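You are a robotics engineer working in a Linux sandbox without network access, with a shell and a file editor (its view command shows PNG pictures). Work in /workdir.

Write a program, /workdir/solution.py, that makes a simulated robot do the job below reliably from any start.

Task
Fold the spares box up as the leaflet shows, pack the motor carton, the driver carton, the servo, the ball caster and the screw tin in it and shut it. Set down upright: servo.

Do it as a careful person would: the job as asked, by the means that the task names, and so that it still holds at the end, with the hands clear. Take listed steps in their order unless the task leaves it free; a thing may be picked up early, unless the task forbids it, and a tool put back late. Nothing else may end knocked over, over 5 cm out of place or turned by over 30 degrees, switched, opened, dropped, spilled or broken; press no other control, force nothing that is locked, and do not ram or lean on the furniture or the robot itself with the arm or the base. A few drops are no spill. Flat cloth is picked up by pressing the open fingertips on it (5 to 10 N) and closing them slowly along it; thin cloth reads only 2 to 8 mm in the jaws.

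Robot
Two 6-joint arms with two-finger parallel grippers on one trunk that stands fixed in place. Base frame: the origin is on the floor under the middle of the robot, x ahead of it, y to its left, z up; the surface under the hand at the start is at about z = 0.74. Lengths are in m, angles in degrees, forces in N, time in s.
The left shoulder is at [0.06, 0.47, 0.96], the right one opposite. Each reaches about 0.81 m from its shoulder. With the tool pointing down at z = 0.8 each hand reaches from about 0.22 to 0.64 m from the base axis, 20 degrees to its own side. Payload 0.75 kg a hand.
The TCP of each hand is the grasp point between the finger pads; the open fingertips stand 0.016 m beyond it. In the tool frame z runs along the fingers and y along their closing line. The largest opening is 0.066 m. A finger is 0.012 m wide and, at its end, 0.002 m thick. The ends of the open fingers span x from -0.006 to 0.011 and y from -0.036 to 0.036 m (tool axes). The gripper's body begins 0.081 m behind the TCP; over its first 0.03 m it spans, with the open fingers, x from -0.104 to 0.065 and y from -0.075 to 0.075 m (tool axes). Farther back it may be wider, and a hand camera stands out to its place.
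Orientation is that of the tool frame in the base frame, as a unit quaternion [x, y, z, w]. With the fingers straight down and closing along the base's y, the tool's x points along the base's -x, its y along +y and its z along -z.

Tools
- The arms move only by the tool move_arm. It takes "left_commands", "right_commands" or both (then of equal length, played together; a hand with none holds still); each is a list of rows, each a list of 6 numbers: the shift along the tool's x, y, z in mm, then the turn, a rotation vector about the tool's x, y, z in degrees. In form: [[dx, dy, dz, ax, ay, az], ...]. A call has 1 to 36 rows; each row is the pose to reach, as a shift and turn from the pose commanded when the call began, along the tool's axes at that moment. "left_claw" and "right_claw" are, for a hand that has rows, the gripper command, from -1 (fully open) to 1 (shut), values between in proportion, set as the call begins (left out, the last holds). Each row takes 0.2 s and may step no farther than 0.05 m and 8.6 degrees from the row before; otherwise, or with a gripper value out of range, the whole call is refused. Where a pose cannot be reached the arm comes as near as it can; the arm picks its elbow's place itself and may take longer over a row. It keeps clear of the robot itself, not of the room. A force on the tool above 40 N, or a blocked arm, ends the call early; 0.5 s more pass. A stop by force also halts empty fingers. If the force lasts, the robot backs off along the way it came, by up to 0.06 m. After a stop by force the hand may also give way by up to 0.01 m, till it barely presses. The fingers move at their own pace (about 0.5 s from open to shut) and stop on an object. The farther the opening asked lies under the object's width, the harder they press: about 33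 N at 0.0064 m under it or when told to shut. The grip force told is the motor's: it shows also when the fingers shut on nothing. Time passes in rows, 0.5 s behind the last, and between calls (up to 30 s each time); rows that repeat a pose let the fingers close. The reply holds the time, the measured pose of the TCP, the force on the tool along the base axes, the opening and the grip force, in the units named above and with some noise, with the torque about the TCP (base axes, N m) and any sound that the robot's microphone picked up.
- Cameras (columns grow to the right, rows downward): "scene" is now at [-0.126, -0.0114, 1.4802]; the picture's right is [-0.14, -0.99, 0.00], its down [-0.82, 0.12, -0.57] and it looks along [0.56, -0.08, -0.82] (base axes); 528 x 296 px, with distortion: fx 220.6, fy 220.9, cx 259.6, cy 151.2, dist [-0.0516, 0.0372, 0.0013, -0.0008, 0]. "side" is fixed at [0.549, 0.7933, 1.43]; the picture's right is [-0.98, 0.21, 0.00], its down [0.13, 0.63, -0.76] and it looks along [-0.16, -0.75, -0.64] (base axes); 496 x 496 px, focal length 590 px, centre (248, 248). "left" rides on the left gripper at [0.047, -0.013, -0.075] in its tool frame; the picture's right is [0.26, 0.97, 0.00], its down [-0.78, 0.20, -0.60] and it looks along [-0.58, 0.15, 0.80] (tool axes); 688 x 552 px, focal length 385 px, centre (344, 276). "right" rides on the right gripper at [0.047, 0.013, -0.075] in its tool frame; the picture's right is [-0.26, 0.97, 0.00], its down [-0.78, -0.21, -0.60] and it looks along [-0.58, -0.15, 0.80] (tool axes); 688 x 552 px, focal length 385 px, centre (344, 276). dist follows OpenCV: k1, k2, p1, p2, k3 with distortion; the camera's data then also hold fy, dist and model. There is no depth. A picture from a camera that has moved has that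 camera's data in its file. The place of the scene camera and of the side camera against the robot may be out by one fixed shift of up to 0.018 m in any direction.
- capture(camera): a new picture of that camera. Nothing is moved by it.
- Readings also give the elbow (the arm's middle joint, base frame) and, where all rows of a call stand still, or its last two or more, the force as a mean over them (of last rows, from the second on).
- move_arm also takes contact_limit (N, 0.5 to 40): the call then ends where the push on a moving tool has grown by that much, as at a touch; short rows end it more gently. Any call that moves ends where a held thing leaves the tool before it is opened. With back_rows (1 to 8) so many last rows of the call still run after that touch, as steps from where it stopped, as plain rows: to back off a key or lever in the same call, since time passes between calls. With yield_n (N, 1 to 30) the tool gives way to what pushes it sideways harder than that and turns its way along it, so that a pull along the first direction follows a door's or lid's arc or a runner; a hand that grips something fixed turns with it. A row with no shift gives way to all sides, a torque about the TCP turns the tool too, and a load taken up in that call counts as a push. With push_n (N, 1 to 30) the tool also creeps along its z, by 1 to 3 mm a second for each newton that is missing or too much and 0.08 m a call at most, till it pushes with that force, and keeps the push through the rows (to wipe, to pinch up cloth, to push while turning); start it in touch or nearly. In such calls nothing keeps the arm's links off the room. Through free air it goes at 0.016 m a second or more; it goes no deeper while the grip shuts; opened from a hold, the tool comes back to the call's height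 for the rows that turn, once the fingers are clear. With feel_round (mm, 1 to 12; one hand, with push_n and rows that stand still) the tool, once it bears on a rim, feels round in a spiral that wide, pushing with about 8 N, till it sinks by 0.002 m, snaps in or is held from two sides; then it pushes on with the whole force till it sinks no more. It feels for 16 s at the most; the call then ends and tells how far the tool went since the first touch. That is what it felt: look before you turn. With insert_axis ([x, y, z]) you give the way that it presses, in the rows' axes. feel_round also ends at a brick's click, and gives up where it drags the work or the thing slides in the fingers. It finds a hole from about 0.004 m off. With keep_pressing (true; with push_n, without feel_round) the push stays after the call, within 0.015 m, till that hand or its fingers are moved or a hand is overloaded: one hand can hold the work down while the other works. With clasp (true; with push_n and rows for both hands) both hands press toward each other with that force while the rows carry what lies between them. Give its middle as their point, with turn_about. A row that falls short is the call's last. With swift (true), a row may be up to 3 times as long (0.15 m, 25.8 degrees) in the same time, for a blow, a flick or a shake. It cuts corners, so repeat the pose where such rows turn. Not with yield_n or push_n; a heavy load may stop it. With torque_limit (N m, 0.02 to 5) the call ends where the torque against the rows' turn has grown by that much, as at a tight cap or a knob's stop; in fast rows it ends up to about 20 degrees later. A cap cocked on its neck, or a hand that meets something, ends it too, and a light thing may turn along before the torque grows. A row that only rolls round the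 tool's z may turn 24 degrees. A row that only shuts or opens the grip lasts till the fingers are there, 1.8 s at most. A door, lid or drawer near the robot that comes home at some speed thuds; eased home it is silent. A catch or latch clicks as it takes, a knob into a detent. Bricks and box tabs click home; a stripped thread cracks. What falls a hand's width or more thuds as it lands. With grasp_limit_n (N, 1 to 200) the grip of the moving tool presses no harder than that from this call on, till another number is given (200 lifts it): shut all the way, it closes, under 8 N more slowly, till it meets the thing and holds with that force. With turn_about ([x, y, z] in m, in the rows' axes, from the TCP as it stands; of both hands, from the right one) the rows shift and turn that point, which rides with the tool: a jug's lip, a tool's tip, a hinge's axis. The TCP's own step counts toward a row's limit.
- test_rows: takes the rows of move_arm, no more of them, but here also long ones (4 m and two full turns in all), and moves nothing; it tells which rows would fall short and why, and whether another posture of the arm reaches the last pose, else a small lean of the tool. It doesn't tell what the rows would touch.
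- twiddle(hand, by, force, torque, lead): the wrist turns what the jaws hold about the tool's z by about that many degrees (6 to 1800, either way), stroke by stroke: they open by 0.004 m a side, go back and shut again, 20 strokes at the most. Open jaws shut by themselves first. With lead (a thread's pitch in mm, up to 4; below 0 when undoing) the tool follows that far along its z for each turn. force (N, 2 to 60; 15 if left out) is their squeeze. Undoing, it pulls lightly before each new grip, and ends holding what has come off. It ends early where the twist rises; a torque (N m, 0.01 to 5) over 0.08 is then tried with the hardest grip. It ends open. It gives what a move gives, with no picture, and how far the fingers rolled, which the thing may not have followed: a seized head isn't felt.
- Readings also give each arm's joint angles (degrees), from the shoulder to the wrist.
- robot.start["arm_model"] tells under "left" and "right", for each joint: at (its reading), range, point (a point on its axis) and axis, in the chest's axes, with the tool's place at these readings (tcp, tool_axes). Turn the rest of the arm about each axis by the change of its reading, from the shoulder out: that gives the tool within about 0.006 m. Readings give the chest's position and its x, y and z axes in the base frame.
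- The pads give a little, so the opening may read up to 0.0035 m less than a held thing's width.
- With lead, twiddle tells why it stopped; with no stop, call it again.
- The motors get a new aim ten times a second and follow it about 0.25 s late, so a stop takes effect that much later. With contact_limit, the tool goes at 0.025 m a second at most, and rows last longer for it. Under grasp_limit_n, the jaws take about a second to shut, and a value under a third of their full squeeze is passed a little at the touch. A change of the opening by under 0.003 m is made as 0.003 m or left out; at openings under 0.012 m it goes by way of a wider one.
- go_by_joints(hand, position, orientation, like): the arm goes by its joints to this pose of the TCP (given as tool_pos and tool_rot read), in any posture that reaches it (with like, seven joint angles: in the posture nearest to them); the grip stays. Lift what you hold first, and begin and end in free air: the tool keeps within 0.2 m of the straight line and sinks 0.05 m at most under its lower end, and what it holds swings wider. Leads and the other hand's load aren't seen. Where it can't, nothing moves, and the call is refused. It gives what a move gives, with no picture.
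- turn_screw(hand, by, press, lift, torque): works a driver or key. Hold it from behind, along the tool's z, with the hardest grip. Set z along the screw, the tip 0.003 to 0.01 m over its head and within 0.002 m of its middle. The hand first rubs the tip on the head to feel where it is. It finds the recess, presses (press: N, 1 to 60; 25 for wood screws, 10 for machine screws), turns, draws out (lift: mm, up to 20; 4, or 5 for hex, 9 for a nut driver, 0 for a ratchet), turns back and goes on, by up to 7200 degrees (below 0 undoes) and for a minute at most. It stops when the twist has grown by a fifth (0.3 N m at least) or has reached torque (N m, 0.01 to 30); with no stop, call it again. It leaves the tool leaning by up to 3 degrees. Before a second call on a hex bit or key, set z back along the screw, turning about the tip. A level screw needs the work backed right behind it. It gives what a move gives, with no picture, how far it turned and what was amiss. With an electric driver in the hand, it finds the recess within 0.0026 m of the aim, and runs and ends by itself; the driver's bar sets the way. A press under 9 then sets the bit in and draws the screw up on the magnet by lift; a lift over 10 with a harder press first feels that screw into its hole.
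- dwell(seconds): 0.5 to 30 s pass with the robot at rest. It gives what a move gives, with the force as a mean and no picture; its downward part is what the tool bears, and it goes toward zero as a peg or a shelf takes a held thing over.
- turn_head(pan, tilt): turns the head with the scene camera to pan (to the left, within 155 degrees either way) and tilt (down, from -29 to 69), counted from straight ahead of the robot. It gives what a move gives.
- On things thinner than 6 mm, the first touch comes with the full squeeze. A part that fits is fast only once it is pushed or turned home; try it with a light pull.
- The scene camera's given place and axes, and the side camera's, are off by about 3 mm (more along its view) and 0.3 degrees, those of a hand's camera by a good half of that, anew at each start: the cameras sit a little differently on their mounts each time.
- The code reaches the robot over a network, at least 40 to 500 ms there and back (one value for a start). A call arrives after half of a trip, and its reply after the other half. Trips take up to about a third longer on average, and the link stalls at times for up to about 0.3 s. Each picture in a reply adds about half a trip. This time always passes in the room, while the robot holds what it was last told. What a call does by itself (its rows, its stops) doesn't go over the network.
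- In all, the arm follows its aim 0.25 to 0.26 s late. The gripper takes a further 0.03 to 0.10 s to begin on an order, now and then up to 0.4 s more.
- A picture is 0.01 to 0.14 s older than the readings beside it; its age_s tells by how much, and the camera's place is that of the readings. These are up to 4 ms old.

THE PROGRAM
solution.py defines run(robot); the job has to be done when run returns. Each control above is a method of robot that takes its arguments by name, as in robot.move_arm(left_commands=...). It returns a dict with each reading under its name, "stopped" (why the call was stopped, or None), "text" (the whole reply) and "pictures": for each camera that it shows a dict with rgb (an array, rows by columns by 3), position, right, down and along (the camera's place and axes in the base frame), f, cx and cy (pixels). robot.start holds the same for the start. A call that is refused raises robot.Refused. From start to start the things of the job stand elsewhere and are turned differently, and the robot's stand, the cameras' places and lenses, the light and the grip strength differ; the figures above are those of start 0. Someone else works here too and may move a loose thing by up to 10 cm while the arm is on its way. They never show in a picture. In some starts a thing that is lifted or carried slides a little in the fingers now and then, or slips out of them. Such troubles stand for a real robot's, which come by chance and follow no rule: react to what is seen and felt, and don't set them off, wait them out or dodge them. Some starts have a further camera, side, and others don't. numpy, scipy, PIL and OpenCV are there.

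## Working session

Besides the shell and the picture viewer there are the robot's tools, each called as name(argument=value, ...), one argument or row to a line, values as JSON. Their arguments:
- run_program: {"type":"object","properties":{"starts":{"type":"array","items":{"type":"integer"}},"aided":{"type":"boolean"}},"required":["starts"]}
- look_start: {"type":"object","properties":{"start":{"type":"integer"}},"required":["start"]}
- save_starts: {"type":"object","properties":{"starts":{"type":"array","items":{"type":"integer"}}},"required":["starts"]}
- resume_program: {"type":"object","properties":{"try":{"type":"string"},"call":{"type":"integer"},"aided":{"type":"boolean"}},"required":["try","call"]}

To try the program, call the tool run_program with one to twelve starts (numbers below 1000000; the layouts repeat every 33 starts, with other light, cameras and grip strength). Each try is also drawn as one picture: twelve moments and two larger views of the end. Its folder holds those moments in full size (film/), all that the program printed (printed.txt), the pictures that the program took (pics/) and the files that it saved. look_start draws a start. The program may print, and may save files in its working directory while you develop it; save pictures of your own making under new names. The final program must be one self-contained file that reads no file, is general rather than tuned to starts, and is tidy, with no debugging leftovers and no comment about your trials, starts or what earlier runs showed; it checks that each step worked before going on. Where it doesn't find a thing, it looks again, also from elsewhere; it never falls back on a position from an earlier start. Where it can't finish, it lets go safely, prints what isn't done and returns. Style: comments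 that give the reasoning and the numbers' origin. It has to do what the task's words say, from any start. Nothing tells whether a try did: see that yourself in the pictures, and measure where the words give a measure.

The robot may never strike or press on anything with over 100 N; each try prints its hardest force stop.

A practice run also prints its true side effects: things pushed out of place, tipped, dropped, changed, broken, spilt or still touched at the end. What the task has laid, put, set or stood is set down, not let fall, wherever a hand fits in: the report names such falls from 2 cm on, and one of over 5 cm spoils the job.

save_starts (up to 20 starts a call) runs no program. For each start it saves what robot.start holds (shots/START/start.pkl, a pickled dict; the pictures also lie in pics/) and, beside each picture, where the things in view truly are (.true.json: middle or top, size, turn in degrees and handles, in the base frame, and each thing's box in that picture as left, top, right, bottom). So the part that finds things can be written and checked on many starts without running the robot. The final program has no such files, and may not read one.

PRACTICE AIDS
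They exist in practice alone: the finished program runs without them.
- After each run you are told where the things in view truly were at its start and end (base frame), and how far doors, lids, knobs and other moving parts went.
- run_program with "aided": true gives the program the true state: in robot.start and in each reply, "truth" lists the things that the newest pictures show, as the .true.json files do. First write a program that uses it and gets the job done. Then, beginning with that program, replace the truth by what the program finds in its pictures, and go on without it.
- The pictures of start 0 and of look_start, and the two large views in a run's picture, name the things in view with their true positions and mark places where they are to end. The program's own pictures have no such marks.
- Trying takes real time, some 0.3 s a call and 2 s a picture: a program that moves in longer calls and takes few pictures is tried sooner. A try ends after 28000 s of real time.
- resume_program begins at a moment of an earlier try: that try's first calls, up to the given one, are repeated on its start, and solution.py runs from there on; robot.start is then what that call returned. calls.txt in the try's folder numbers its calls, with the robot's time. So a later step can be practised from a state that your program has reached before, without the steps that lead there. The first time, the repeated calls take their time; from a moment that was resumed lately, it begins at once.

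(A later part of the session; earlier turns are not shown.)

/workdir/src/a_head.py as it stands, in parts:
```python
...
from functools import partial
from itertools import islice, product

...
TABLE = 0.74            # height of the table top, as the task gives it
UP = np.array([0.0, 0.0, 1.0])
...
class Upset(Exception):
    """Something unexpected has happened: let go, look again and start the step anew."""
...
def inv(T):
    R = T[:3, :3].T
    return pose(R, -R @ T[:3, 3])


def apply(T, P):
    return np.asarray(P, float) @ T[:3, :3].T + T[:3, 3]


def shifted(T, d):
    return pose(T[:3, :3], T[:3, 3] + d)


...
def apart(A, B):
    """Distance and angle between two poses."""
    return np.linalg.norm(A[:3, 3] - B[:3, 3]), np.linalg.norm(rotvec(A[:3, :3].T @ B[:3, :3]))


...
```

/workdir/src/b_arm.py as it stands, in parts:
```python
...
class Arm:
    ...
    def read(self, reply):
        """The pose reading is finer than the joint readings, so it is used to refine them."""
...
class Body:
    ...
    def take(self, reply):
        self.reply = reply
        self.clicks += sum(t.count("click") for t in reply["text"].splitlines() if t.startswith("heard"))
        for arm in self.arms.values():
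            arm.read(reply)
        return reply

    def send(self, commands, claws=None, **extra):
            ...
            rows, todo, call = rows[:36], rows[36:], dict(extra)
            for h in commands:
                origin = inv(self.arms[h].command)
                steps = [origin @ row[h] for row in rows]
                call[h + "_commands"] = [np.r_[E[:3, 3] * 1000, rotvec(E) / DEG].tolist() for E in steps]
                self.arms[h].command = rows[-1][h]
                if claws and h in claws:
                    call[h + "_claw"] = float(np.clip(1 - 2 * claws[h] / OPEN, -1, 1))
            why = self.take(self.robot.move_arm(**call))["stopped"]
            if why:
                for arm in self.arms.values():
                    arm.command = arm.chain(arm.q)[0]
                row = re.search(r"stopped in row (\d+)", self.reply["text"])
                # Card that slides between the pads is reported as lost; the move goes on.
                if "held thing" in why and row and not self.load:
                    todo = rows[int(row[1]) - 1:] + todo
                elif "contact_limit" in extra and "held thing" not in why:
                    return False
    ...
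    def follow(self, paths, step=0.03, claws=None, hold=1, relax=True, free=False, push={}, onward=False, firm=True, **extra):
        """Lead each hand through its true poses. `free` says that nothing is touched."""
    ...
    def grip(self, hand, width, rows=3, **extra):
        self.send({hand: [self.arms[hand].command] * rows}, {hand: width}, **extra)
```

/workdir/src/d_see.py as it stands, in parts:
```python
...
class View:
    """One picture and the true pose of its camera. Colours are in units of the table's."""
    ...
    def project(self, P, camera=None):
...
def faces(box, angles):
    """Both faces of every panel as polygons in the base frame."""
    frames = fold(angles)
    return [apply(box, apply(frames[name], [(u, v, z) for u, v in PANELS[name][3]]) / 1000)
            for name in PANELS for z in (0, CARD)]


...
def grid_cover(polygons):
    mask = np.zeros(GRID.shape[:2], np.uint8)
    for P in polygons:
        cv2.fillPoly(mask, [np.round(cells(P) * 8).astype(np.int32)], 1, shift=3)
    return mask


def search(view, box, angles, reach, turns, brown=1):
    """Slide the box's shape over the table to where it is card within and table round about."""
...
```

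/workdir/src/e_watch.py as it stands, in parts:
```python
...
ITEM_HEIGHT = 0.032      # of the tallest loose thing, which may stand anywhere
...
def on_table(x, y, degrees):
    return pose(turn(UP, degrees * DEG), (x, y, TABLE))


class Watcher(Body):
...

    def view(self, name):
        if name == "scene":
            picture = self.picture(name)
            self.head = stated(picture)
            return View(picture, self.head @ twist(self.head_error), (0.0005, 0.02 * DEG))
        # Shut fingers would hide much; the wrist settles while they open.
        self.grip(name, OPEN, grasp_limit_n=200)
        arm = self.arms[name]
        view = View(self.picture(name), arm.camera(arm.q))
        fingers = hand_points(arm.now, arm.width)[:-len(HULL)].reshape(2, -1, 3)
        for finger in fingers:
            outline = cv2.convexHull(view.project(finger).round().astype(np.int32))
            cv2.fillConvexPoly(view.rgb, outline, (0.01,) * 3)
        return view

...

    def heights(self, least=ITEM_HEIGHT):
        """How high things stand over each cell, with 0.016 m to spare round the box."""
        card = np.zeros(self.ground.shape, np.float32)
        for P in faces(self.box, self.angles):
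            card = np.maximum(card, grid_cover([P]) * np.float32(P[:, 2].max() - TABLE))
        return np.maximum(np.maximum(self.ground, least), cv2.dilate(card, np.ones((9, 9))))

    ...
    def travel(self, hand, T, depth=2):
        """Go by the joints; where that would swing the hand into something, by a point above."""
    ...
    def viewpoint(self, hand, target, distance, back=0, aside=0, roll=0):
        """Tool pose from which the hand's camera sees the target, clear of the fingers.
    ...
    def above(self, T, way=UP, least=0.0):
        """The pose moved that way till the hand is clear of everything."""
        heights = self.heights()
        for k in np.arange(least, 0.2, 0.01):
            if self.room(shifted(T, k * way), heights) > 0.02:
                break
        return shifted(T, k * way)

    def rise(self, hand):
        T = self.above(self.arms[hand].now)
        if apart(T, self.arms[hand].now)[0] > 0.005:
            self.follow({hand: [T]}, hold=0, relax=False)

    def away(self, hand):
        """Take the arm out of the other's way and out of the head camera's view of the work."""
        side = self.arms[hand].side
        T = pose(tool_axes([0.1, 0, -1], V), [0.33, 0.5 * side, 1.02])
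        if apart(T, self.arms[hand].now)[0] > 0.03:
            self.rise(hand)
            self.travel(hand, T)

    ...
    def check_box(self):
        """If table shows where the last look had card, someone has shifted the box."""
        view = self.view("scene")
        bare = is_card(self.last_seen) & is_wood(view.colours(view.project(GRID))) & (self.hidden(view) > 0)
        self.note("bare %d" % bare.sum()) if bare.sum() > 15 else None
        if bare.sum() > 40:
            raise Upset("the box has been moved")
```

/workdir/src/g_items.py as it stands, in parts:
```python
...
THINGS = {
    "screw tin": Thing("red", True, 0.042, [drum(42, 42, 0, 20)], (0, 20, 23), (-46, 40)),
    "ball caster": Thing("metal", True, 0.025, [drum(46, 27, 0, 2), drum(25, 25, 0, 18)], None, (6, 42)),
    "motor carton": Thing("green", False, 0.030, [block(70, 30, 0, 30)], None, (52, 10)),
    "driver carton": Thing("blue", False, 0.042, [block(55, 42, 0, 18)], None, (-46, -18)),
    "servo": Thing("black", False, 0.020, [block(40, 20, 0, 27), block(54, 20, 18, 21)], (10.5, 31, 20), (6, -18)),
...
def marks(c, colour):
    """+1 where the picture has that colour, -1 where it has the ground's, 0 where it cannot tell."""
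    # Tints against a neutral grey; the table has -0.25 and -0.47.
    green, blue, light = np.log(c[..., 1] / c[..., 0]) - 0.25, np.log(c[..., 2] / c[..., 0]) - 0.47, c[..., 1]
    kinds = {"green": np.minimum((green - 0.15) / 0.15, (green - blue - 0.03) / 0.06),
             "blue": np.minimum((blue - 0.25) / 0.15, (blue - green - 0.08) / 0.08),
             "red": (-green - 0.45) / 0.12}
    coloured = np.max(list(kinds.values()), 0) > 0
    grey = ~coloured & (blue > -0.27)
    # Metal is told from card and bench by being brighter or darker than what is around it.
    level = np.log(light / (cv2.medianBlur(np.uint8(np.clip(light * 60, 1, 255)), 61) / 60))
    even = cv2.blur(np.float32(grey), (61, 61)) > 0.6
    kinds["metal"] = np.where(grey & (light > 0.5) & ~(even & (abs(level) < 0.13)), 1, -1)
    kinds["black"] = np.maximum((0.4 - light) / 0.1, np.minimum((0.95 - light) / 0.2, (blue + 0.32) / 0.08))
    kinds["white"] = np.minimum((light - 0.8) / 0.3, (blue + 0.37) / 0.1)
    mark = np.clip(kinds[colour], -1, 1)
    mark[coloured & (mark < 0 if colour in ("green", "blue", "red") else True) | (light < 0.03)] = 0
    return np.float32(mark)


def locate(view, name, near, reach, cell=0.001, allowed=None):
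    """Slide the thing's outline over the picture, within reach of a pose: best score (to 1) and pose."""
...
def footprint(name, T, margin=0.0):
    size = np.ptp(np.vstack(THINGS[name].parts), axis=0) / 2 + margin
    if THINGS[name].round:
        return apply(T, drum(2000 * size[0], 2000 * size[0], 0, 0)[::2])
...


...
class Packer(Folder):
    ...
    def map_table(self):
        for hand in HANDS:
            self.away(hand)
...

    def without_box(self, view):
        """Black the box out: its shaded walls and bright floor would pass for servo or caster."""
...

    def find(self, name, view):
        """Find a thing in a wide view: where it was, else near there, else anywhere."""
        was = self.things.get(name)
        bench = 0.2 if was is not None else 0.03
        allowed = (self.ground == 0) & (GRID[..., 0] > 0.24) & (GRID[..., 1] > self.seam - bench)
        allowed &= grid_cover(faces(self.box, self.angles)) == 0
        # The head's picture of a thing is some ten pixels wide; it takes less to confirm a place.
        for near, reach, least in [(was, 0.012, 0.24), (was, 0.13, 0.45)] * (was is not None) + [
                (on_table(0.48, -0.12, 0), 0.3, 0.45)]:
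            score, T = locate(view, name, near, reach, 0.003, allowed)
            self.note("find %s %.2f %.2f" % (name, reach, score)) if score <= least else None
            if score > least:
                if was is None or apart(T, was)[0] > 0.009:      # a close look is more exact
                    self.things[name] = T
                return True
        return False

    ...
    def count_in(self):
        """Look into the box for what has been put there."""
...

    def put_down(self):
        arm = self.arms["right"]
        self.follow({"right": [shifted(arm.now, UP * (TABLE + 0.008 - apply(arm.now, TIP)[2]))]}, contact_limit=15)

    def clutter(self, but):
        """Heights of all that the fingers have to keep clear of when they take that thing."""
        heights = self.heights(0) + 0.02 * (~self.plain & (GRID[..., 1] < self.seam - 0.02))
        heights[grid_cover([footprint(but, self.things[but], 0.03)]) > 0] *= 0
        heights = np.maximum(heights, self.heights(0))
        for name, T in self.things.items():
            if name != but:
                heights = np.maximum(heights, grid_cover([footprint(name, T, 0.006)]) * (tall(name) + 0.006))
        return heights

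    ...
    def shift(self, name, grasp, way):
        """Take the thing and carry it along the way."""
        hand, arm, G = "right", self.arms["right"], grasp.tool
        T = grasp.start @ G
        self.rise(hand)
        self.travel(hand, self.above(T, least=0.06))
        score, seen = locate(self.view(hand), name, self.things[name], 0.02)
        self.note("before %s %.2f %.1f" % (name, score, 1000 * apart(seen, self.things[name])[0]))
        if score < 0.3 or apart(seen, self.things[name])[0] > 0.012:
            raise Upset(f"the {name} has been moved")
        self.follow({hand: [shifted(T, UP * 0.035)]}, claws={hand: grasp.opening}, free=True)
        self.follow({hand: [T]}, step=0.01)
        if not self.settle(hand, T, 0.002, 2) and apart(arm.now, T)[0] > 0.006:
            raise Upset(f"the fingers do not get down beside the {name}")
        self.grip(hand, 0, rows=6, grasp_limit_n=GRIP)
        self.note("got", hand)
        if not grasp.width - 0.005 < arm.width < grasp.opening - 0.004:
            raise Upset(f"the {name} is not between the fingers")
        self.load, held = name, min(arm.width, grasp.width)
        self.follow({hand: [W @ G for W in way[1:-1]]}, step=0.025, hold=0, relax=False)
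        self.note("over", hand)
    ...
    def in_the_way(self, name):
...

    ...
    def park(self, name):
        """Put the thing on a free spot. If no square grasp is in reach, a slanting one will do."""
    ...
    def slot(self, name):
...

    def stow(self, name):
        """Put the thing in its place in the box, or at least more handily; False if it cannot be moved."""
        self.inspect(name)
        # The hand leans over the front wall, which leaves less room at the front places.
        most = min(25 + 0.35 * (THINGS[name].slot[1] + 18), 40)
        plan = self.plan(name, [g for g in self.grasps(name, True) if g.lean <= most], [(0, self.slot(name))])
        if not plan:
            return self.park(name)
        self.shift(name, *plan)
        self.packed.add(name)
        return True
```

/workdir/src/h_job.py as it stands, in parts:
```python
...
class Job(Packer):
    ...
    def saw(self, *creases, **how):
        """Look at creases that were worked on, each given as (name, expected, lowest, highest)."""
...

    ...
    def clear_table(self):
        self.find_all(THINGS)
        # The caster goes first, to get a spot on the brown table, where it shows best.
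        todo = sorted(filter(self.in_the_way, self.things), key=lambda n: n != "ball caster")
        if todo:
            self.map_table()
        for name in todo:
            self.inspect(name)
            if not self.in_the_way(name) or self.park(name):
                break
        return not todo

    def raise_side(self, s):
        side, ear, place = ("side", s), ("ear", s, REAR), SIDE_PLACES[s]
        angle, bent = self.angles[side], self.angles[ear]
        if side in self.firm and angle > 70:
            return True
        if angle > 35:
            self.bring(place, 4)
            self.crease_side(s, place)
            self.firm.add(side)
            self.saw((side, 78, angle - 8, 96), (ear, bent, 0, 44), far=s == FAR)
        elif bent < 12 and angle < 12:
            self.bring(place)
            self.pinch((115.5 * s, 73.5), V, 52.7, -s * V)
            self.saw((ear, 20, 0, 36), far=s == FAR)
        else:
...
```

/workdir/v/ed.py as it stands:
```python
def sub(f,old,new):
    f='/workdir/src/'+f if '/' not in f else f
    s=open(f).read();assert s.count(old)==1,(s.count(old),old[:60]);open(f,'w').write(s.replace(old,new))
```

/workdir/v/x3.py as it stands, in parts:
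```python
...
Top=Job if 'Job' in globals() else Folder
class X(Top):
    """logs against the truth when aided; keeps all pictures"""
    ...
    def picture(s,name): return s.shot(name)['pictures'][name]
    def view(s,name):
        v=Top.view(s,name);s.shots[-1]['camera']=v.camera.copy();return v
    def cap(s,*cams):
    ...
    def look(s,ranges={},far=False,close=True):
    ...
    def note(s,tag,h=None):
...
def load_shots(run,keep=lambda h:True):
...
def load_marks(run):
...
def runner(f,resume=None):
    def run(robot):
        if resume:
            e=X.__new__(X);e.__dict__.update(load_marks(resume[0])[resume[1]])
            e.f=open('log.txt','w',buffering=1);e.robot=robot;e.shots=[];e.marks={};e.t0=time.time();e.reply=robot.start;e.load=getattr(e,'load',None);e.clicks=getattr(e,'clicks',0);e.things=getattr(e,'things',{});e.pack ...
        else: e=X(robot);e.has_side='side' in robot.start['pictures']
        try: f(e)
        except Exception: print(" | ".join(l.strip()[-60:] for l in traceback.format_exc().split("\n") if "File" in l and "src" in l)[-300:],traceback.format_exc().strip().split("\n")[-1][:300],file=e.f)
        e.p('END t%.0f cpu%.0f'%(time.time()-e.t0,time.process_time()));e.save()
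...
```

```bash
cd /workdir/v; cat t_find3.py; cat dev.py; python - <<'EOF'
from ed import sub
sub('b_arm.py','''            why = self.take(self.robot.move_arm(**call))["stopped"]
''','''            reply = self.take(self.robot.move_arm(**call))
            why = reply["stopped"] or ("out of reach" in reply["text"] and "a pose is out of reach")
''')
sub('b_arm.py','''re.search(r"stopped in row (\\d+)", self.reply["text"])''','''re.search(r"stopped in row (\\d+)", reply["text"])''')
EOF
```

```text
"""true and best false score of each thing in the wide views of runs"""
from x3 import *
import collections
R=collections.defaultdict(list)
for run in sys.argv[2:]:
    M=load_marks(run);e=X.__new__(X);e.__dict__.update(M[min(M)]);ns=sorted(M)
    S=load_shots(run,lambda h:h['cam']=='scene' and h['n']-1 in (ns[0],)+tuple(ns[3:8:2]) or h['cam']=='right' and ns[0]<h['n']<ns[0]+16 and h['camera'][2,3]>1.0)
    for s in S:
        e.box,e.angles=s['box'],s['angles'];v=View(s['pic'],s['camera'])
        if hasattr(e,'without_box'): v=e.without_box(v)
        allowed=(e.ground==0)&(GRID[...,0]>0.24)&(GRID[...,1]>e.seam-0.2)&(grid_cover(faces(e.box,e.angles))==0)
        for k in THINGS:
            if k[:2] not in sys.argv[1] or k not in s['things']: continue
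            t=s['things'][k];T=e.gauge@on_table(*t['centre'][:2],t['yaw']);px=v.project(T[:3,3]+UP*.01)
            ok=np.all((px>12)&(px<np.array(v.shape[::-1])-12))
            a=locate(v,k,T,0.012,0.003)[0] if ok else np.nan
            b,F=locate(v,k,on_table(.48,-.12,0),0.3,0.003,allowed&(np.linalg.norm(GRID-T[:3,3],axis=2)>0.035))
            R[k,s['cam']].append((a,b,run[-3:],s['n'],F[:2,3].round(2).tolist()))
for k,r in R.items():
    a=np.array([x[:2] for x in r]);print(k,len(r),'true',np.nanpercentile(a[:,0],[0,10,50]).round(2),'false',np.percentile(a[:,1],[50,90,100]).round(2),'low',[x[2:4] for x in sorted(r,key=lambda x:x[0] if x[0]==x[0] else 9)[:2]],'high',[x[2:] for x in sorted(r,key=lambda x:-x[1])[:2]])
import sys,pickle,glob
sys.path.insert(0,'/workdir/v')
for f in sorted(glob.glob('/workdir/src/[a-z]_*.py')): exec(compile(open(f).read(),f,'exec'))
np.set_printoptions(suppress=True,linewidth=200,precision=3)
```

```bash
cd /workdir/v; cat > t_conf.py <<'EOF'
"""confusion between things in close views"""
from x3 import *
import collections,re
R=collections.defaultdict(list);tiles=[]
for run in sys.argv[1:]:
    calls={int(l.split()[0]):l for l in open('/workdir/runs/%s/log.txt'%run) if ' inspect ' in l}
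    M=load_marks(run);e=X.__new__(X);e.__dict__.update(M[min(M)])
    for s in load_shots(run,lambda h:h['n'] in calls):
        name=[k for k in THINGS if k in calls[s['n']]][0]
        e.box,e.angles=s['box'],s['angles'];v=e.without_box(View(s['pic'],s['camera']))
        if name not in s['things']: continue
        t=s['things'][name];T=e.gauge@on_table(*t['centre'][:2],t['yaw'])
        if name in('servo','ball caster'):
            c=v.project(T[:3,3]+UP*.01).astype(int)
            if 60<c[0]<620 and 60<c[1]<490: tiles.append(cv2.resize(s['pic']['rgb'][c[1]-60:c[1]+60,c[0]-60:c[0]+60],(120,120)))
        for k in {name,'servo','ball caster'}: R[k,name].append(locate(v,k,T,0.02)[0])
for k in sorted(R): print(k,np.sort(R[k]).round(2)[[0,1,len(R[k])//2,-2,-1]])
tiles+= [tiles[0]*0]*(-len(tiles)%10)
cv2.imwrite('/workdir/pics/t.png',np.vstack([np.hstack(tiles[i:i+10]) for i in range(0,len(tiles),10)])[...,::-1])
EOF
time python t_conf.py $(cd ../runs; ls -d 058_start*)
```

```text
('ball caster', 'ball caster') [0.49 0.57 0.9  0.92 0.93]
('ball caster', 'driver carton') [0.28 0.29 0.31 0.31 0.33]
('ball caster', 'motor carton') [0.26 0.27 0.33 0.35 0.38]
('ball caster', 'screw tin') [0.43 0.43 0.53 0.54 0.54]
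('ball caster', 'servo') [0.   0.16 0.5  0.66 0.75]
('driver carton', 'driver carton') [0.8  0.83 0.87 0.91 0.92]
('motor carton', 'motor carton') [0.75 0.76 0.82 0.87 0.87]
('screw tin', 'screw tin') [0.75 0.76 0.84 0.85 0.86]
('servo', 'ball caster') [0.06 0.07 0.11 0.12 0.15]
('servo', 'driver carton') [0.14 0.15 0.17 0.2  0.2 ]
('servo', 'motor carton') [0.08 0.09 0.13 0.15 0.19]
('servo', 'screw tin') [0.18 0.19 0.22 0.32 0.35]
('servo', 'servo') [-0.2   0.06  0.76  0.88  0.89]
real	1m12.200s
user	1m6.525s
sys	0m0.910s
```

View /workdir/pics/t.png

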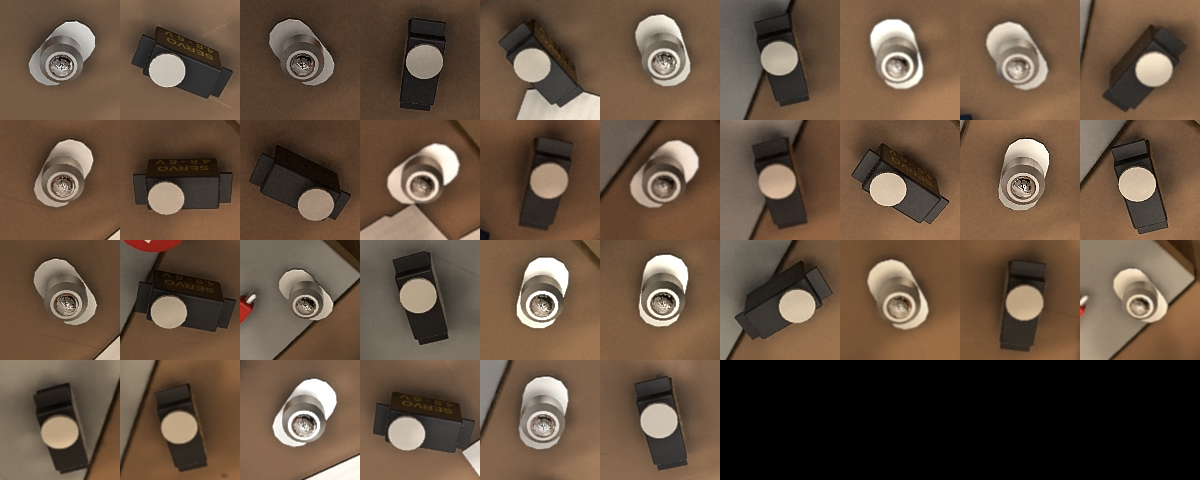

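```bash
cd /workdir/v; python - <<'EOF'
from ed import sub
s=open('/workdir/src/g_items.py').read()
a=s.index('    def find(self, name, view):');b=s.index('    def put_down(self):')
new='''    def vacant(self, name):
        """The cells where that thing could stand: within reach, and not taken by anything else."""
        taken = faces(self.box, self.angles) + [footprint(n, T, 0.012) for n, T in self.things.items() if n != name]
        near = np.linalg.norm(GRID - self.arms["right"].shoulder, axis=2) < 0.92
        return near & (self.ground == 0) & (GRID[..., 0] > 0.24) & (GRID[..., 0] < 0.76) \\
            & (GRID[..., 1] > self.seam - 0.2) & (grid_cover(taken) == 0)

    def view_of(self, target, distance):
        """The right hand's picture of a point, or None if it cannot get there."""
        T = self.viewpoint("right", target, distance)
        if T is not None:
            self.away("left")
            self.rise("right")
            self.travel("right", T)
            return self.view("right")

    def inspect(self, name, near):
        """Measure a thing from close by; False if it is not there."""
        view = self.view_of(near[:3, 3] + UP * 0.01, 0.22)
        score, T = locate(self.without_box(view), name, near, 0.04, allowed=self.vacant(name)) if view else (0, None)
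        self.note("inspect %s %.2f" % (name, score))
        self.things.pop(name, None)
        if score > 0.42:
            self.things[name] = T
        return name in self.things

    def find(self, name, view):
        """Find a thing in a wide view. There it is some ten pixels across, which is enough to
        confirm its place; a new place is only believed after a close look."""
        was, allowed = self.things.get(name), self.vacant(name)
        if was is not None and name not in self.packed:
            score, T = locate(view, name, was, 0.012, 0.003, allowed)
            if score > 0.24 and apart(T, was)[0] < 0.009 or self.inspect(name, was):
                return True
        for _ in range(3):
            score, T = locate(view, name, on_table(0.48, -0.12, 0), 0.3, 0.003, allowed)
            self.note("find %s %.2f" % (name, score))
            if score < 0.2:
                break
            if self.inspect(name, T):
                return True
            allowed &= np.linalg.norm(GRID - T[:3, 3], axis=2) > 0.04
        return False

    def wide_views(self):
        self.away("right")
        yield self.without_box(self.view("scene"))
        for x, y in ((0.58, -0.14), (0.38, -0.12), (0.55, 0.06), (0.5, -0.3)):
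            view = self.view_of(np.array([x, y, TABLE]), 0.36)
            if view:
                yield self.without_box(view)

    def find_all(self, names):
        """Look with the head, then with the right hand from high above. Returns what is missing."""
        # Any grey spot looks a little like the caster, so it is sought where no other thing is.
        names = sorted(names, key=lambda n: n == "ball caster")
        missing = [name for name, views in zip(names, tee(self.wide_views(), len(names)))
                   if not any(self.find(name, view) for view in views)]
        self.away("right")
        return missing

    def look_inside(self, name, view):
        """The thing's pose on the box's floor, or None."""
        P = apply(inv(self.box), GRID)
        others = [footprint(n, self.slot(n), 0.004) for n in self.packed - {name}]
        floor = (abs(P[..., 0]) < 0.08) & (abs(P[..., 1]) < 0.064) & (grid_cover(others) == 0)
        near, reach, least = (self.slot(name), 0.015, 0.25) if name in self.packed else (self.box, 0.08, 0.35)
        score, T = locate(view, name, near, reach, allowed=floor)
        self.note("in box %s %.2f %s %s" % (name, score, name in self.packed, ((inv(self.slot(name)) @ T)[:2, 3] * 1000).round()))
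        return shifted(T, UP * CARD / 1000) if score > least else None

'''
open('/workdir/src/g_items.py','w').write(s[:a]+new+s[b:])
sub('a_head.py','import islice, product','import islice, product, tee')
sub('g_items.py','''    kinds["black"] = np.maximum((0.4 - light) / 0.1, np.minimum((0.95 - light) / 0.2, (blue + 0.32) / 0.08))''',
'''    kinds["black"] = np.maximum((0.4 - light) / 0.1, np.minimum((1.05 - light) / 0.2, (blue + 0.32) / 0.08))''')
sub('g_items.py','''        self.travel(hand, self.above(T, least=0.06))
        score, seen = locate(self.view(hand), name, self.things[name], 0.02)
        self.note("before %s %.2f %.1f" % (name, score, 1000 * apart(seen, self.things[name])[0]))
        if score < 0.3 or apart(seen, self.things[name])[0] > 0.012:
            raise Upset(f"the {name} has been moved")
        self.follow({hand: [shifted(T, UP * 0.035)]}, claws={hand: grasp.opening}, free=True)
        self.follow({hand: [T]}, step=0.01)
''','''        self.travel(hand, self.above(T, least=0.06))
        self.follow({hand: [shifted(T, UP * 0.035)]}, claws={hand: grasp.opening}, free=True, grasp_limit_n=200)
        score, seen = locate(self.view(hand, grasp.opening), name, self.things[name], 0.02)
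        self.note("before %s %.2f %.1f" % (name, score, 1000 * apart(seen, self.things[name])[0]))
        if score < 0.2 or score > 0.65 and apart(seen, self.things[name])[0] > 0.008:
            raise Upset(f"the {name} has been moved")
        self.follow({hand: [T]}, step=0.01)
''')
sub('e_watch.py','''    def view(self, name):''','''    def view(self, name, width=OPEN):''')
sub('e_watch.py','''        self.grip(name, OPEN, grasp_limit_n=200)''','''        self.grip(name, width, grasp_limit_n=200)''')
sub('/workdir/v/x3.py','''    def view(s,name):
        v=Top.view(s,name);''','''    def view(s,name,*a):
        v=Top.view(s,name,*a);''')
sub('/workdir/v/x3.py',"e.packed=getattr(e,'packed',set())","e.packed=getattr(e,'packed',set());e.firm=getattr(e,'firm',set())")
# clutter inside the box
sub('e_watch.py','''    def heights(self, least=ITEM_HEIGHT):
        """How high things stand over each cell, with 0.016 m to spare round the box."""''','''    def heights(self, least=ITEM_HEIGHT, spare=4):
        """How high things stand over each cell, with some cells to spare round the box."""''')
sub('e_watch.py','''cv2.dilate(card, np.ones((9, 9))))''','''cv2.dilate(card, np.ones((2 * spare + 1,) * 2)))''')
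sub('g_items.py','''        heights = self.heights(0) + 0.02 * (~self.plain & (GRID[..., 1] < self.seam - 0.02))
        heights[grid_cover([footprint(but, self.things[but], 0.03)]) > 0] *= 0
        heights = np.maximum(heights, self.heights(0))
''','''        heights = 0.02 * (~self.plain & (GRID[..., 1] < self.seam - 0.02))
        heights[grid_cover([footprint(but, self.things[but], 0.03)]) > 0] = 0
        inside = self.things[but][2, 3] > TABLE + 0.001
        heights = np.maximum(heights, self.heights(0, 1 if inside else 4))
''')
sub('g_items.py','''        """Put the thing in its place in the box, or at least more handily; False if it cannot be moved."""
        self.inspect(name)
''','''        """Put the thing in its place in the box, or at least more handily; False if it cannot be moved."""
''')
sub('h_job.py','''            self.inspect(name)
            if not self.in_the_way(name) or self.park(name):
                break
''','''            if not self.inspect(name, self.things[name]) or not self.in_the_way(name) or self.park(name):
                break
''')
sub('h_job.py','''        self.map_table()
        self.count_in()
        todo = [name for name in THINGS if name not in self.packed]
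        if not todo:
            self.saw()
            return True
        missing = self.find_all(todo)
        for name in todo:
            if name not in missing and self.stow(name):
                break
''','''        self.map_table()
        inside = self.view_of(apply(self.box, [0, 0, 0.01]), 0.27)
        todo = [name for name in THINGS if name not in self.packed or self.look_inside(name, inside) is None]
        missing = self.find_all(todo)
        # What the jaws had till its place may just be hard to see there, unless it shows outside.
        self.packed -= set(todo) - set(missing)
        if self.packed == set(THINGS):
            self.saw()
            return True
        # What has slipped into the box is taken again and set down properly, before anything lands on it.
        for name in set(missing) - self.packed:
            T = self.look_inside(name, inside)
            if T is not None:
                self.things[name] = T
                if not self.stow(name):
                    self.packed.add(name)
                return False
        for name in todo:
            if name not in missing and (not self.inspect(name, self.things[name]) or self.stow(name)):
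                return False
''')
EOF
grep -n "close_view\|count_in\|\.inspect(" ../src/*.py t_plan.py; cat t_plan.py | head -40
```

```text
../src/g_items.py:155:            if score > 0.24 and apart(T, was)[0] < 0.009 or self.inspect(name, was):
../src/g_items.py:162:            if self.inspect(name, T):
../src/h_job.py:58:            if not self.inspect(name, self.things[name]) or not self.in_the_way(name) or self.park(name):
../src/h_job.py:180:            if name not in missing and (not self.inspect(name, self.things[name]) or self.stow(name)):
"""finding + planning of the things on saved starts, no robot"""
from chk import *
import json,time
def truth(n):
    T={}
    for f in glob.glob('/workdir/shots/%d/pics/*true.json'%n):
        for t in json.load(open(f))['things']: T[t['name']]=t
    return T
TRAY={**FLAT,'front':90,'rim':90,'inner':90,'back':35,'flap':62,**{(k,s):88 for s in (-1,1) for k in ('side','wing')},**{('ear',s,k):88 for s in (-1,1) for k in (-1,1)}}
def one(n):
    st=pickle.load(open('/workdir/shots/%d/start.pkl'%n,'rb'));tr=truth(n);t0=time.time()
    class R: start=st
    e=Job(R);pic=st['pictures']['scene'];v=View(pic,stated(pic));b=tr['spares box']
    B=on_table(*b['centre'][:2],b['yaw']);e.box=B
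    F=fit([v],search(v,B,FLAT,0.03,range(-3,4,1))[1],FLAT,(0.006,2*DEG),{})[0];v.camera=B@inv(F)@v.camera
    m=np.zeros(v.shape,np.uint8)
    for h in HANDS:
        F_,Bd,L=cloud(e.arms[h],e.arms[h].q,0.066)
        for p_,r in [(p_,4) for p_ in v.project(np.vstack([F_,Bd]))]+[(p_,22) for p_ in v.project(L)]: cv2.circle(m,tuple(int(x) for x in p_),r,1,-1)
    m[v.cover(faces(B,FLAT))>0]=0
    rgb0=v.rgb.copy();v.rgb=cv2.merge([cv2.inpaint(np.uint8(np.clip(v.rgb[...,i]*80,0,255)),m,3,cv2.INPAINT_TELEA) for i in range(3)]).astype(np.float32)/80+0.01
    e.survey(v,True);v.rgb=rgb0
    hid=cv2.remap(m,v.project(GRID).astype(np.float32),None,cv2.INTER_NEAREST)>0
    e.plain|=hid&(GRID[...,0]>0.25)&(GRID[...,1]>e.seam)&(e.ground==0)
    e.ground[(GRID[...,1]<-0.02)&(GRID[...,1]>e.seam-0.19)&(GRID[...,0]>0.2)&(e.ground[:,[int(cells(np.array([0,.05,0]))[0])]]+0.03<e.ground)]=0
    e.ground[(GRID[...,1]<e.seam+.03)&(GRID[...,1]>e.seam-0.19)&(GRID[...,0]>0.2)]=0
    e.plain|=(GRID[...,0]>0.62)&(GRID[...,0]<0.78)&(GRID[...,1]<e.seam+.03)&(GRID[...,1]>e.seam-0.19)
    im=np.uint8(np.clip(v.colours(v.project(GRID))[...,::-1]*(70,95,125),0,255));im[~e.plain]//=2;im[e.ground>0,2]=200
    o='%d seam%.2f'%(n,e.seam)
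    for k in THINGS:
        t=tr[k];T=on_table(*t['centre'][:2],t['yaw'])
        if not e.find(k,v): o+=' MISS-'+k[:5]
        elif apart(T,e.things[k])[0]>0.012: o+=' OFF-%s%.0f'%(k[:5],1000*apart(T,e.things[k])[0])
        e.things[k]=T
    def shift(name,g,way):
        nonlocal o
        how=np.degrees(np.arccos(-g.tool[2,2]));sk=0 if THINGS[name].round else (rotvec(inv(e.things[name])@g.start)[2]/DEG+90)%180-90;e.things[name]=way[-1]
        e.plain[grid_cover([footprint(name,way[0],0.02)])>0]=True
        o+=' %s%s%.0f'%(name[:3],'>' if e.inside(name) and e.angles['front'] else '(%.0f,%.0f)'%tuple(way[-1][:2,3]*100),how)+('s%.0f'%sk if abs(sk)>1 else '')+('E' if g.width>THINGS[name].width else '')
    e.shift=shift;e.inspect=lambda *a:None
```

```bash
cd /workdir/v; python - <<'EOF'
from ed import sub
sub('h_job.py','''        self.map_table()
        inside = self.view_of(''','''        self.map_table()
        self.check_box()
        inside = self.view_of(''')
EOF
cat > /workdir/v/build.py <<'EOF'
"""concatenate src into one file without the logging lines"""
import glob,re,sys,ast
s=''.join(open(f).read() for f in sorted(glob.glob('/workdir/src/[a-z]_*.py')))
s=re.sub(r'(?m)^ *self\.(note|cap|report)\(.*\n','',s)
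ast.parse(s)
open(sys.argv[1] if len(sys.argv)>1 else '/workdir/solution.py','w').write(s)
print(len(s.splitlines()),'lines;',sum(len(l)>120 for l in s.splitlines()),'over 120')
EOF
python build.py /tmp/sol.py; python -m pyflakes /tmp/sol.py 2>&1 | head
cat > /workdir/v/harness.py <<'EOF'
import sys; sys.path.insert(0,'/workdir/v')
from x3 import *
run=runner(whole)
EOF
cp harness.py ../solution.py
```

```text
1976 lines; 13 over 120
python3.13: No module named pyflakes
```

run_program(
  starts=[111,112,113,114,115,116,117,118,119,120,121,122],
  aided=true,
)

```text
start 111: the program ran to its end; ended at 1263 s after 806 calls; force stops 0; side effects: none; picture: runs/059_start111/film.png
truly, at the start (base frame, m): spares box middle [0.467, 0.108, 0.741], turned 6.0 degrees; motor carton middle [0.348, -0.147, 0.755], turned 162.0 degrees; spares box inside top [0.466, 0.109, 0.743], turned 6.0 degrees; driver carton middle [0.514, -0.132, 0.749], turned -87.0 degrees; servo middle [0.589, -0.137, 0.755], turned -144.0 degrees; ball caster middle [0.312, -0.221, 0.751], turned -63.0 degrees; screw tin middle [0.308, -0.058, 0.75], turned 129.0 degrees; spares box left side middle [0.353, 0.096, 0.741], turned to 0.0 degrees (shut 90.0, open 0.0); spares box left back ear middle [0.343, 0.194, 0.741], turned to 0.0 degrees (shut 90.0, open 0.0); spares box back wall middle [0.456, 0.206, 0.741], turned to -0.0 degrees (shut 90.0, open 0.0); spares box left front ear middle [0.364, -0.006, 0.741], turned to -0.0 degrees (shut 90.0, open 0.0); spares box front wall middle [0.477, 0.009, 0.741], turned to -0.0 degrees (shut 90.0, open 0.0); spares box wall top middle [0.48, -0.017, 0.741], turned to -0.0 degrees (shut 90.0, open 0.0); spares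 box inner wall middle [0.483, -0.042, 0.741], turned to 0.0 degrees (shut 90.0, open 0.0); spares box right side middle [0.58, 0.12, 0.741], turned to 0.0 degrees (shut 90.0, open 0.0); spares box left lid wing middle [0.342, 0.292, 0.741], turned to 0.0 degrees (shut 90.0, open 0.0)
truly, at the end (base frame, m): spares box middle [0.386, 0.058, 0.742], turned 0.0 degrees; motor carton middle [0.348, -0.147, 0.755], turned 162.0 degrees; spares box inside top [0.386, 0.06, 0.743], turned 0.0 degrees; driver carton middle [0.541, -0.2, 0.749], turned -106.0 degrees; servo middle [0.589, -0.137, 0.755], turned -144.0 degrees; ball caster middle [0.312, -0.221, 0.751], turned -63.0 degrees; screw tin middle [0.451, -0.184, 0.75], turned 135.0 degrees; spares box lid flap middle [0.385, 0.341, 0.742], turned to 0.2 degrees (shut 90.0, open 0.0); green plug middle [0.331, -0.415, 0.746], turned -90.0 degrees; spares box lid middle [0.385, 0.252, 0.741], turned to 0.1 degrees (shut 90.0, open 0.0); spares box left lid wing middle [0.281, 0.254, 0.742], turned to 1.1 degrees (shut 90.0, open 0.0); yellow plug middle [0.331, -0.37, 0.746], turned -90.0 degrees; spares box left back ear middle [0.313, 0.135, 0.769], turned to 83.1 degrees (shut 90.0, open 0.0); green lead middle [0.455, -0.417, 0.743]; spares box right lid wing middle [0.489, 0.255, 0.742], turned to 0.3 degrees (shut 90.0, open 0.0); spares box back wall middle [0.385, 0.158, 0.742], turned to -0.1 degrees (shut 90.0, open 0.0)
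truly, parts that move: spares box left side turns from 90 (shut) to 0 (open) degrees: 0 at the start, -0.1 to 130 on the way, 76.8 at the end; spares box left back ear turns from 90 (shut) to 0 (open) degrees: 0 at the start, 0 to 142.2 on the way, 83.1 at the end; spares box back wall turns from 90 (shut) to 0 (open) degrees: -0 at the start, -1.7 to 3.9 on the way, -0.1 at the end; spares box left front ear turns from 90 (shut) to 0 (open) degrees: -0 at the start, -1.4 to 142.1 on the way, 76.1 at the end; spares box front wall turns from 90 (shut) to 0 (open) degrees: -0 at the start, -0.8 to 91 on the way, 29.2 at the end; spares box wall top turns from 90 (shut) to 0 (open) degrees: -0 at the start, -0.1 to 97.7 on the way, 46 at the end; spares box inner wall turns from 90 (shut) to 0 (open) degrees: 0 at the start, 0 to 76.7 on the way, 36.3 at the end; spares box right side turns from 90 (shut) to 0 (open) degrees: 0 at the start, -0.1 to 130.4 on the way, 77.6 at the end
beginning the step anew: the box has been moved

start 112: the program ran to its end; ended at 1513 s after 842 calls; force stops 0; side effects: none; picture: runs/059_start112/film.png
truly, at the start (base frame, m): spares box middle [0.447, 0.121, 0.741], turned -12.0 degrees; motor carton middle [0.629, -0.102, 0.755], turned -132.0 degrees; spares box inside top [0.447, 0.122, 0.743], turned -12.0 degrees; driver carton middle [0.533, -0.161, 0.749], turned 87.0 degrees; servo middle [0.458, -0.131, 0.755], turned 108.0 degrees; ball caster middle [0.394, -0.171, 0.751], turned 3.0 degrees; screw tin middle [0.29, -0.064, 0.75], turned 106.0 degrees; red plug middle [0.331, -0.28, 0.746], turned -90.0 degrees; red lead middle [0.455, -0.282, 0.743]; orange plug middle [0.331, -0.325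, 0.746], turned -90.0 degrees; orange lead middle [0.455, -0.327, 0.743]; yellow plug middle [0.331, -0.37, 0.746], turned -90.0 degrees; spares box inner wall middle [0.416, -0.027, 0.741], turned to 0.0 degrees (shut 90.0, open 0.0); yellow lead middle [0.455, -0.372, 0.743]; spares box wall top middle [0.421, -0.002, 0.741], turned to -0.0 degrees (shut 90.0, open 0.0); green plug middle [0.331, -0.415, 0.746], turned -90.0 degrees
truly, at the end (base frame, m): green plug middle [0.331, -0.415, 0.746], turned -90.0 degrees; yellow plug middle [0.331, -0.37, 0.746], turned -90.0 degrees; green lead middle [0.455, -0.417, 0.743]; orange plug middle [0.331, -0.325, 0.746], turned -90.0 degrees; yellow lead middle [0.455, -0.372, 0.743]; orange lead middle [0.455, -0.327, 0.743]; red plug middle [0.331, -0.28, 0.746], turned -90.0 degrees; red lead middle [0.455, -0.282, 0.743]; green plug middle [0.579, -0.415, 0.746], turned -90.0 degrees; yellow plug middle [0.579, -0.37, 0.746], turned -90.0 degrees; orange t-shirt middle [0.533, 0.74, 0.77], its own corners (two of the hem, then the upper outer ends) [[0.456, 0.76, 0.742], [0.522, 0.711, 0.745], [0.521, 0.654, 0.741], [0.478, 0.829, 0.741]], the middle of its top edge [0.632, 0.715, 0.749], 18% lying open; orange plug middle [0.579, -0.325, 0.746], turned -90.0 degrees; red plug middle [0.579, -0.28, 0.746], turned -90.0 degrees
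truly, parts that move: spares box inner wall turns from 90 (shut) to 0 (open) degrees: 0 at the start, -0.1 to 111 on the way, 96.6 at the end; spares box wall top turns from 90 (shut) to 0 (open) degrees: -0 at the start, -0.1 to 97.6 on the way, 82.4 at the end; spares box left lid wing turns from 90 (shut) to 0 (open) degrees: 0 at the start, 0 to 146.1 on the way, 87.5 at the end; spares box lid flap turns from 90 (shut) to 0 (open) degrees: 0 at the start, -15.6 to 105.3 on the way, 86.5 at the end; spares box left back ear turns from 90 (shut) to 0 (open) degrees: 0 at the start, 0 to 141.7 on the way, 89.5 at the end; spares box back wall turns from 90 (shut) to 0 (open) degrees: -0 at the start, -2.4 to 90.6 on the way, 87.2 at the end; spares box lid turns from 90 (shut) to 0 (open) degrees: 0 at the start, -2 to 93.1 on the way, 93.1 at the end; spares box left side turns from 90 (shut) to 0 (open) degrees: 0 at the start, -0.1 to 131.7 on the way, 89.2 at the end
beginning the step anew: the box has been moved
beginning the step anew: stopped in row 7 (right hand): the held thing left the tool; the commanded pose is now the measured one

start 113: the program ran to its end; ended at 1500 s after 772 calls; force stops 0; side effects: none; picture: runs/059_start113/film.png
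truly, at the start (base frame, m): spares box middle [0.445, 0.057, 0.741], turned -1.0 degrees; motor carton middle [0.647, -0.132, 0.755], turned 175.0 degrees; spares box inside top [0.445, 0.059, 0.743], turned -1.0 degrees; driver carton middle [0.516, -0.17, 0.749], turned -91.0 degrees; servo middle [0.438, -0.212, 0.755], turned -94.0 degrees; ball caster middle [0.385, -0.16, 0.751], turned -137.0 degrees; screw tin middle [0.294, -0.171, 0.75], turned -173.0 degrees; orange lead middle [0.455, -0.327, 0.743]; yellow lead middle [0.455, -0.372, 0.743]; red lead middle [0.455, -0.282, 0.743]; green lead middle [0.455, -0.417, 0.743]; orange plug middle [0.331, -0.325, 0.746], turned -90.0 degrees; yellow plug middle [0.331, -0.37, 0.746], turned -90.0 degrees; red plug middle [0.331, -0.28, 0.746], turned -90.0 degrees; orange plug middle [0.579, -0.325, 0.746], turned -90.0 degrees; yellow plug middle [0.579, -0.37, 0.746], turned -90.0 degrees
truly, at the end (base frame, m): green plug middle [0.331, -0.415, 0.746], turned -90.0 degrees; yellow plug middle [0.331, -0.37, 0.746], turned -90.0 degrees; green lead middle [0.455, -0.417, 0.743]; orange plug middle [0.331, -0.325, 0.746], turned -90.0 degrees; yellow lead middle [0.455, -0.372, 0.743]; orange lead middle [0.455, -0.327, 0.743]; red plug middle [0.331, -0.28, 0.746], turned -90.0 degrees; red lead middle [0.455, -0.282, 0.743]; green plug middle [0.579, -0.415, 0.746], turned -90.0 degrees; yellow plug middle [0.579, -0.37, 0.746], turned -90.0 degrees; orange t-shirt middle [0.533, 0.74, 0.77], its own corners (two of the hem, then the upper outer ends) [[0.456, 0.76, 0.742], [0.522, 0.711, 0.745], [0.521, 0.654, 0.741], [0.478, 0.829, 0.741]], the middle of its top edge [0.632, 0.715, 0.749],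 18% lying open; orange plug middle [0.579, -0.325, 0.746], turned -90.0 degrees; red plug middle [0.579, -0.28, 0.746], turned -90.0 degrees
truly, parts that move: spares box lid flap turns from 90 (shut) to 0 (open) degrees: 0 at the start, -15.1 to 104.8 on the way, 87.2 at the end; spares box left lid wing turns from 90 (shut) to 0 (open) degrees: 0 at the start, -0.4 to 145.5 on the way, 87.5 at the end; spares box back wall turns from 90 (shut) to 0 (open) degrees: -0 at the start, -2.7 to 90.6 on the way, 87.6 at the end; spares box lid turns from 90 (shut) to 0 (open) degrees: 0 at the start, -0.5 to 92.4 on the way, 92.4 at the end; spares box left back ear turns from 90 (shut) to 0 (open) degrees: 0 at the start, 0 to 141.7 on the way, 90.1 at the end; spares box right back ear turns from 90 (shut) to 0 (open) degrees: 0 at the start, 0 to 142.1 on the way, 90.1 at the end; spares box right lid wing turns from 90 (shut) to 0 (open) degrees: 0 at the start, 0 to 143.8 on the way, 87.5 at the end; spares box left side turns from 90 (shut) to 0 (open) degrees: 0 at the start, -0.2 to 131.3 on the way, 89.1 at the end
beginning the step anew: the box has been moved

start 114: the program ran to its end; ended at 1421 s after 822 calls; force stops 0; side effects: none; picture: runs/059_start114/film.png
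truly, at the start (base frame, m): spares box middle [0.398, 0.004, 0.741], turned 11.0 degrees; motor carton middle [0.591, -0.226, 0.755], turned -20.0 degrees; spares box inside top [0.398, 0.006, 0.743], turned 11.0 degrees; driver carton middle [0.447, -0.222, 0.749], turned -128.0 degrees; servo middle [0.388, -0.228, 0.755], turned -94.0 degrees; ball caster middle [0.555, -0.151, 0.751], turned -4.0 degrees; screw tin middle [0.309, -0.207, 0.75], turned -152.0 degrees; spares box back wall middle [0.38, 0.102, 0.741], turned to -0.0 degrees (shut 90.0, open 0.0); spares box left back ear middle [0.268, 0.08, 0.741], turned to 0.0 degrees (shut 90.0, open 0.0); spares box left side middle [0.286, -0.017, 0.741], turned to 0.0 degrees (shut 90.0, open 0.0); spares box lid middle [0.363, 0.194, 0.741], turned to 0.0 degrees (shut 90.0, open 0.0); spares box front wall middle [0.417, -0.093, 0.741], turned to -0.0 degrees (shut 90.0, open 0.0); spares box right back ear middle [0.492, 0.123, 0.741], turned to 0.0 degrees (shut 90.0, open 0.0); spares box right side middle [0.511, 0.026, 0.741], turned to 0.0 degrees (shut 90.0, open 0.0); spares box left lid wing middle [0.26, 0.178, 0.741], turned to 0.0 degrees (shut 90.0, open 0.0); spares box left front ear middle [0.305, -0.117, 0.741], turned to -0.0 degrees (shut 90.0, open 0.0)
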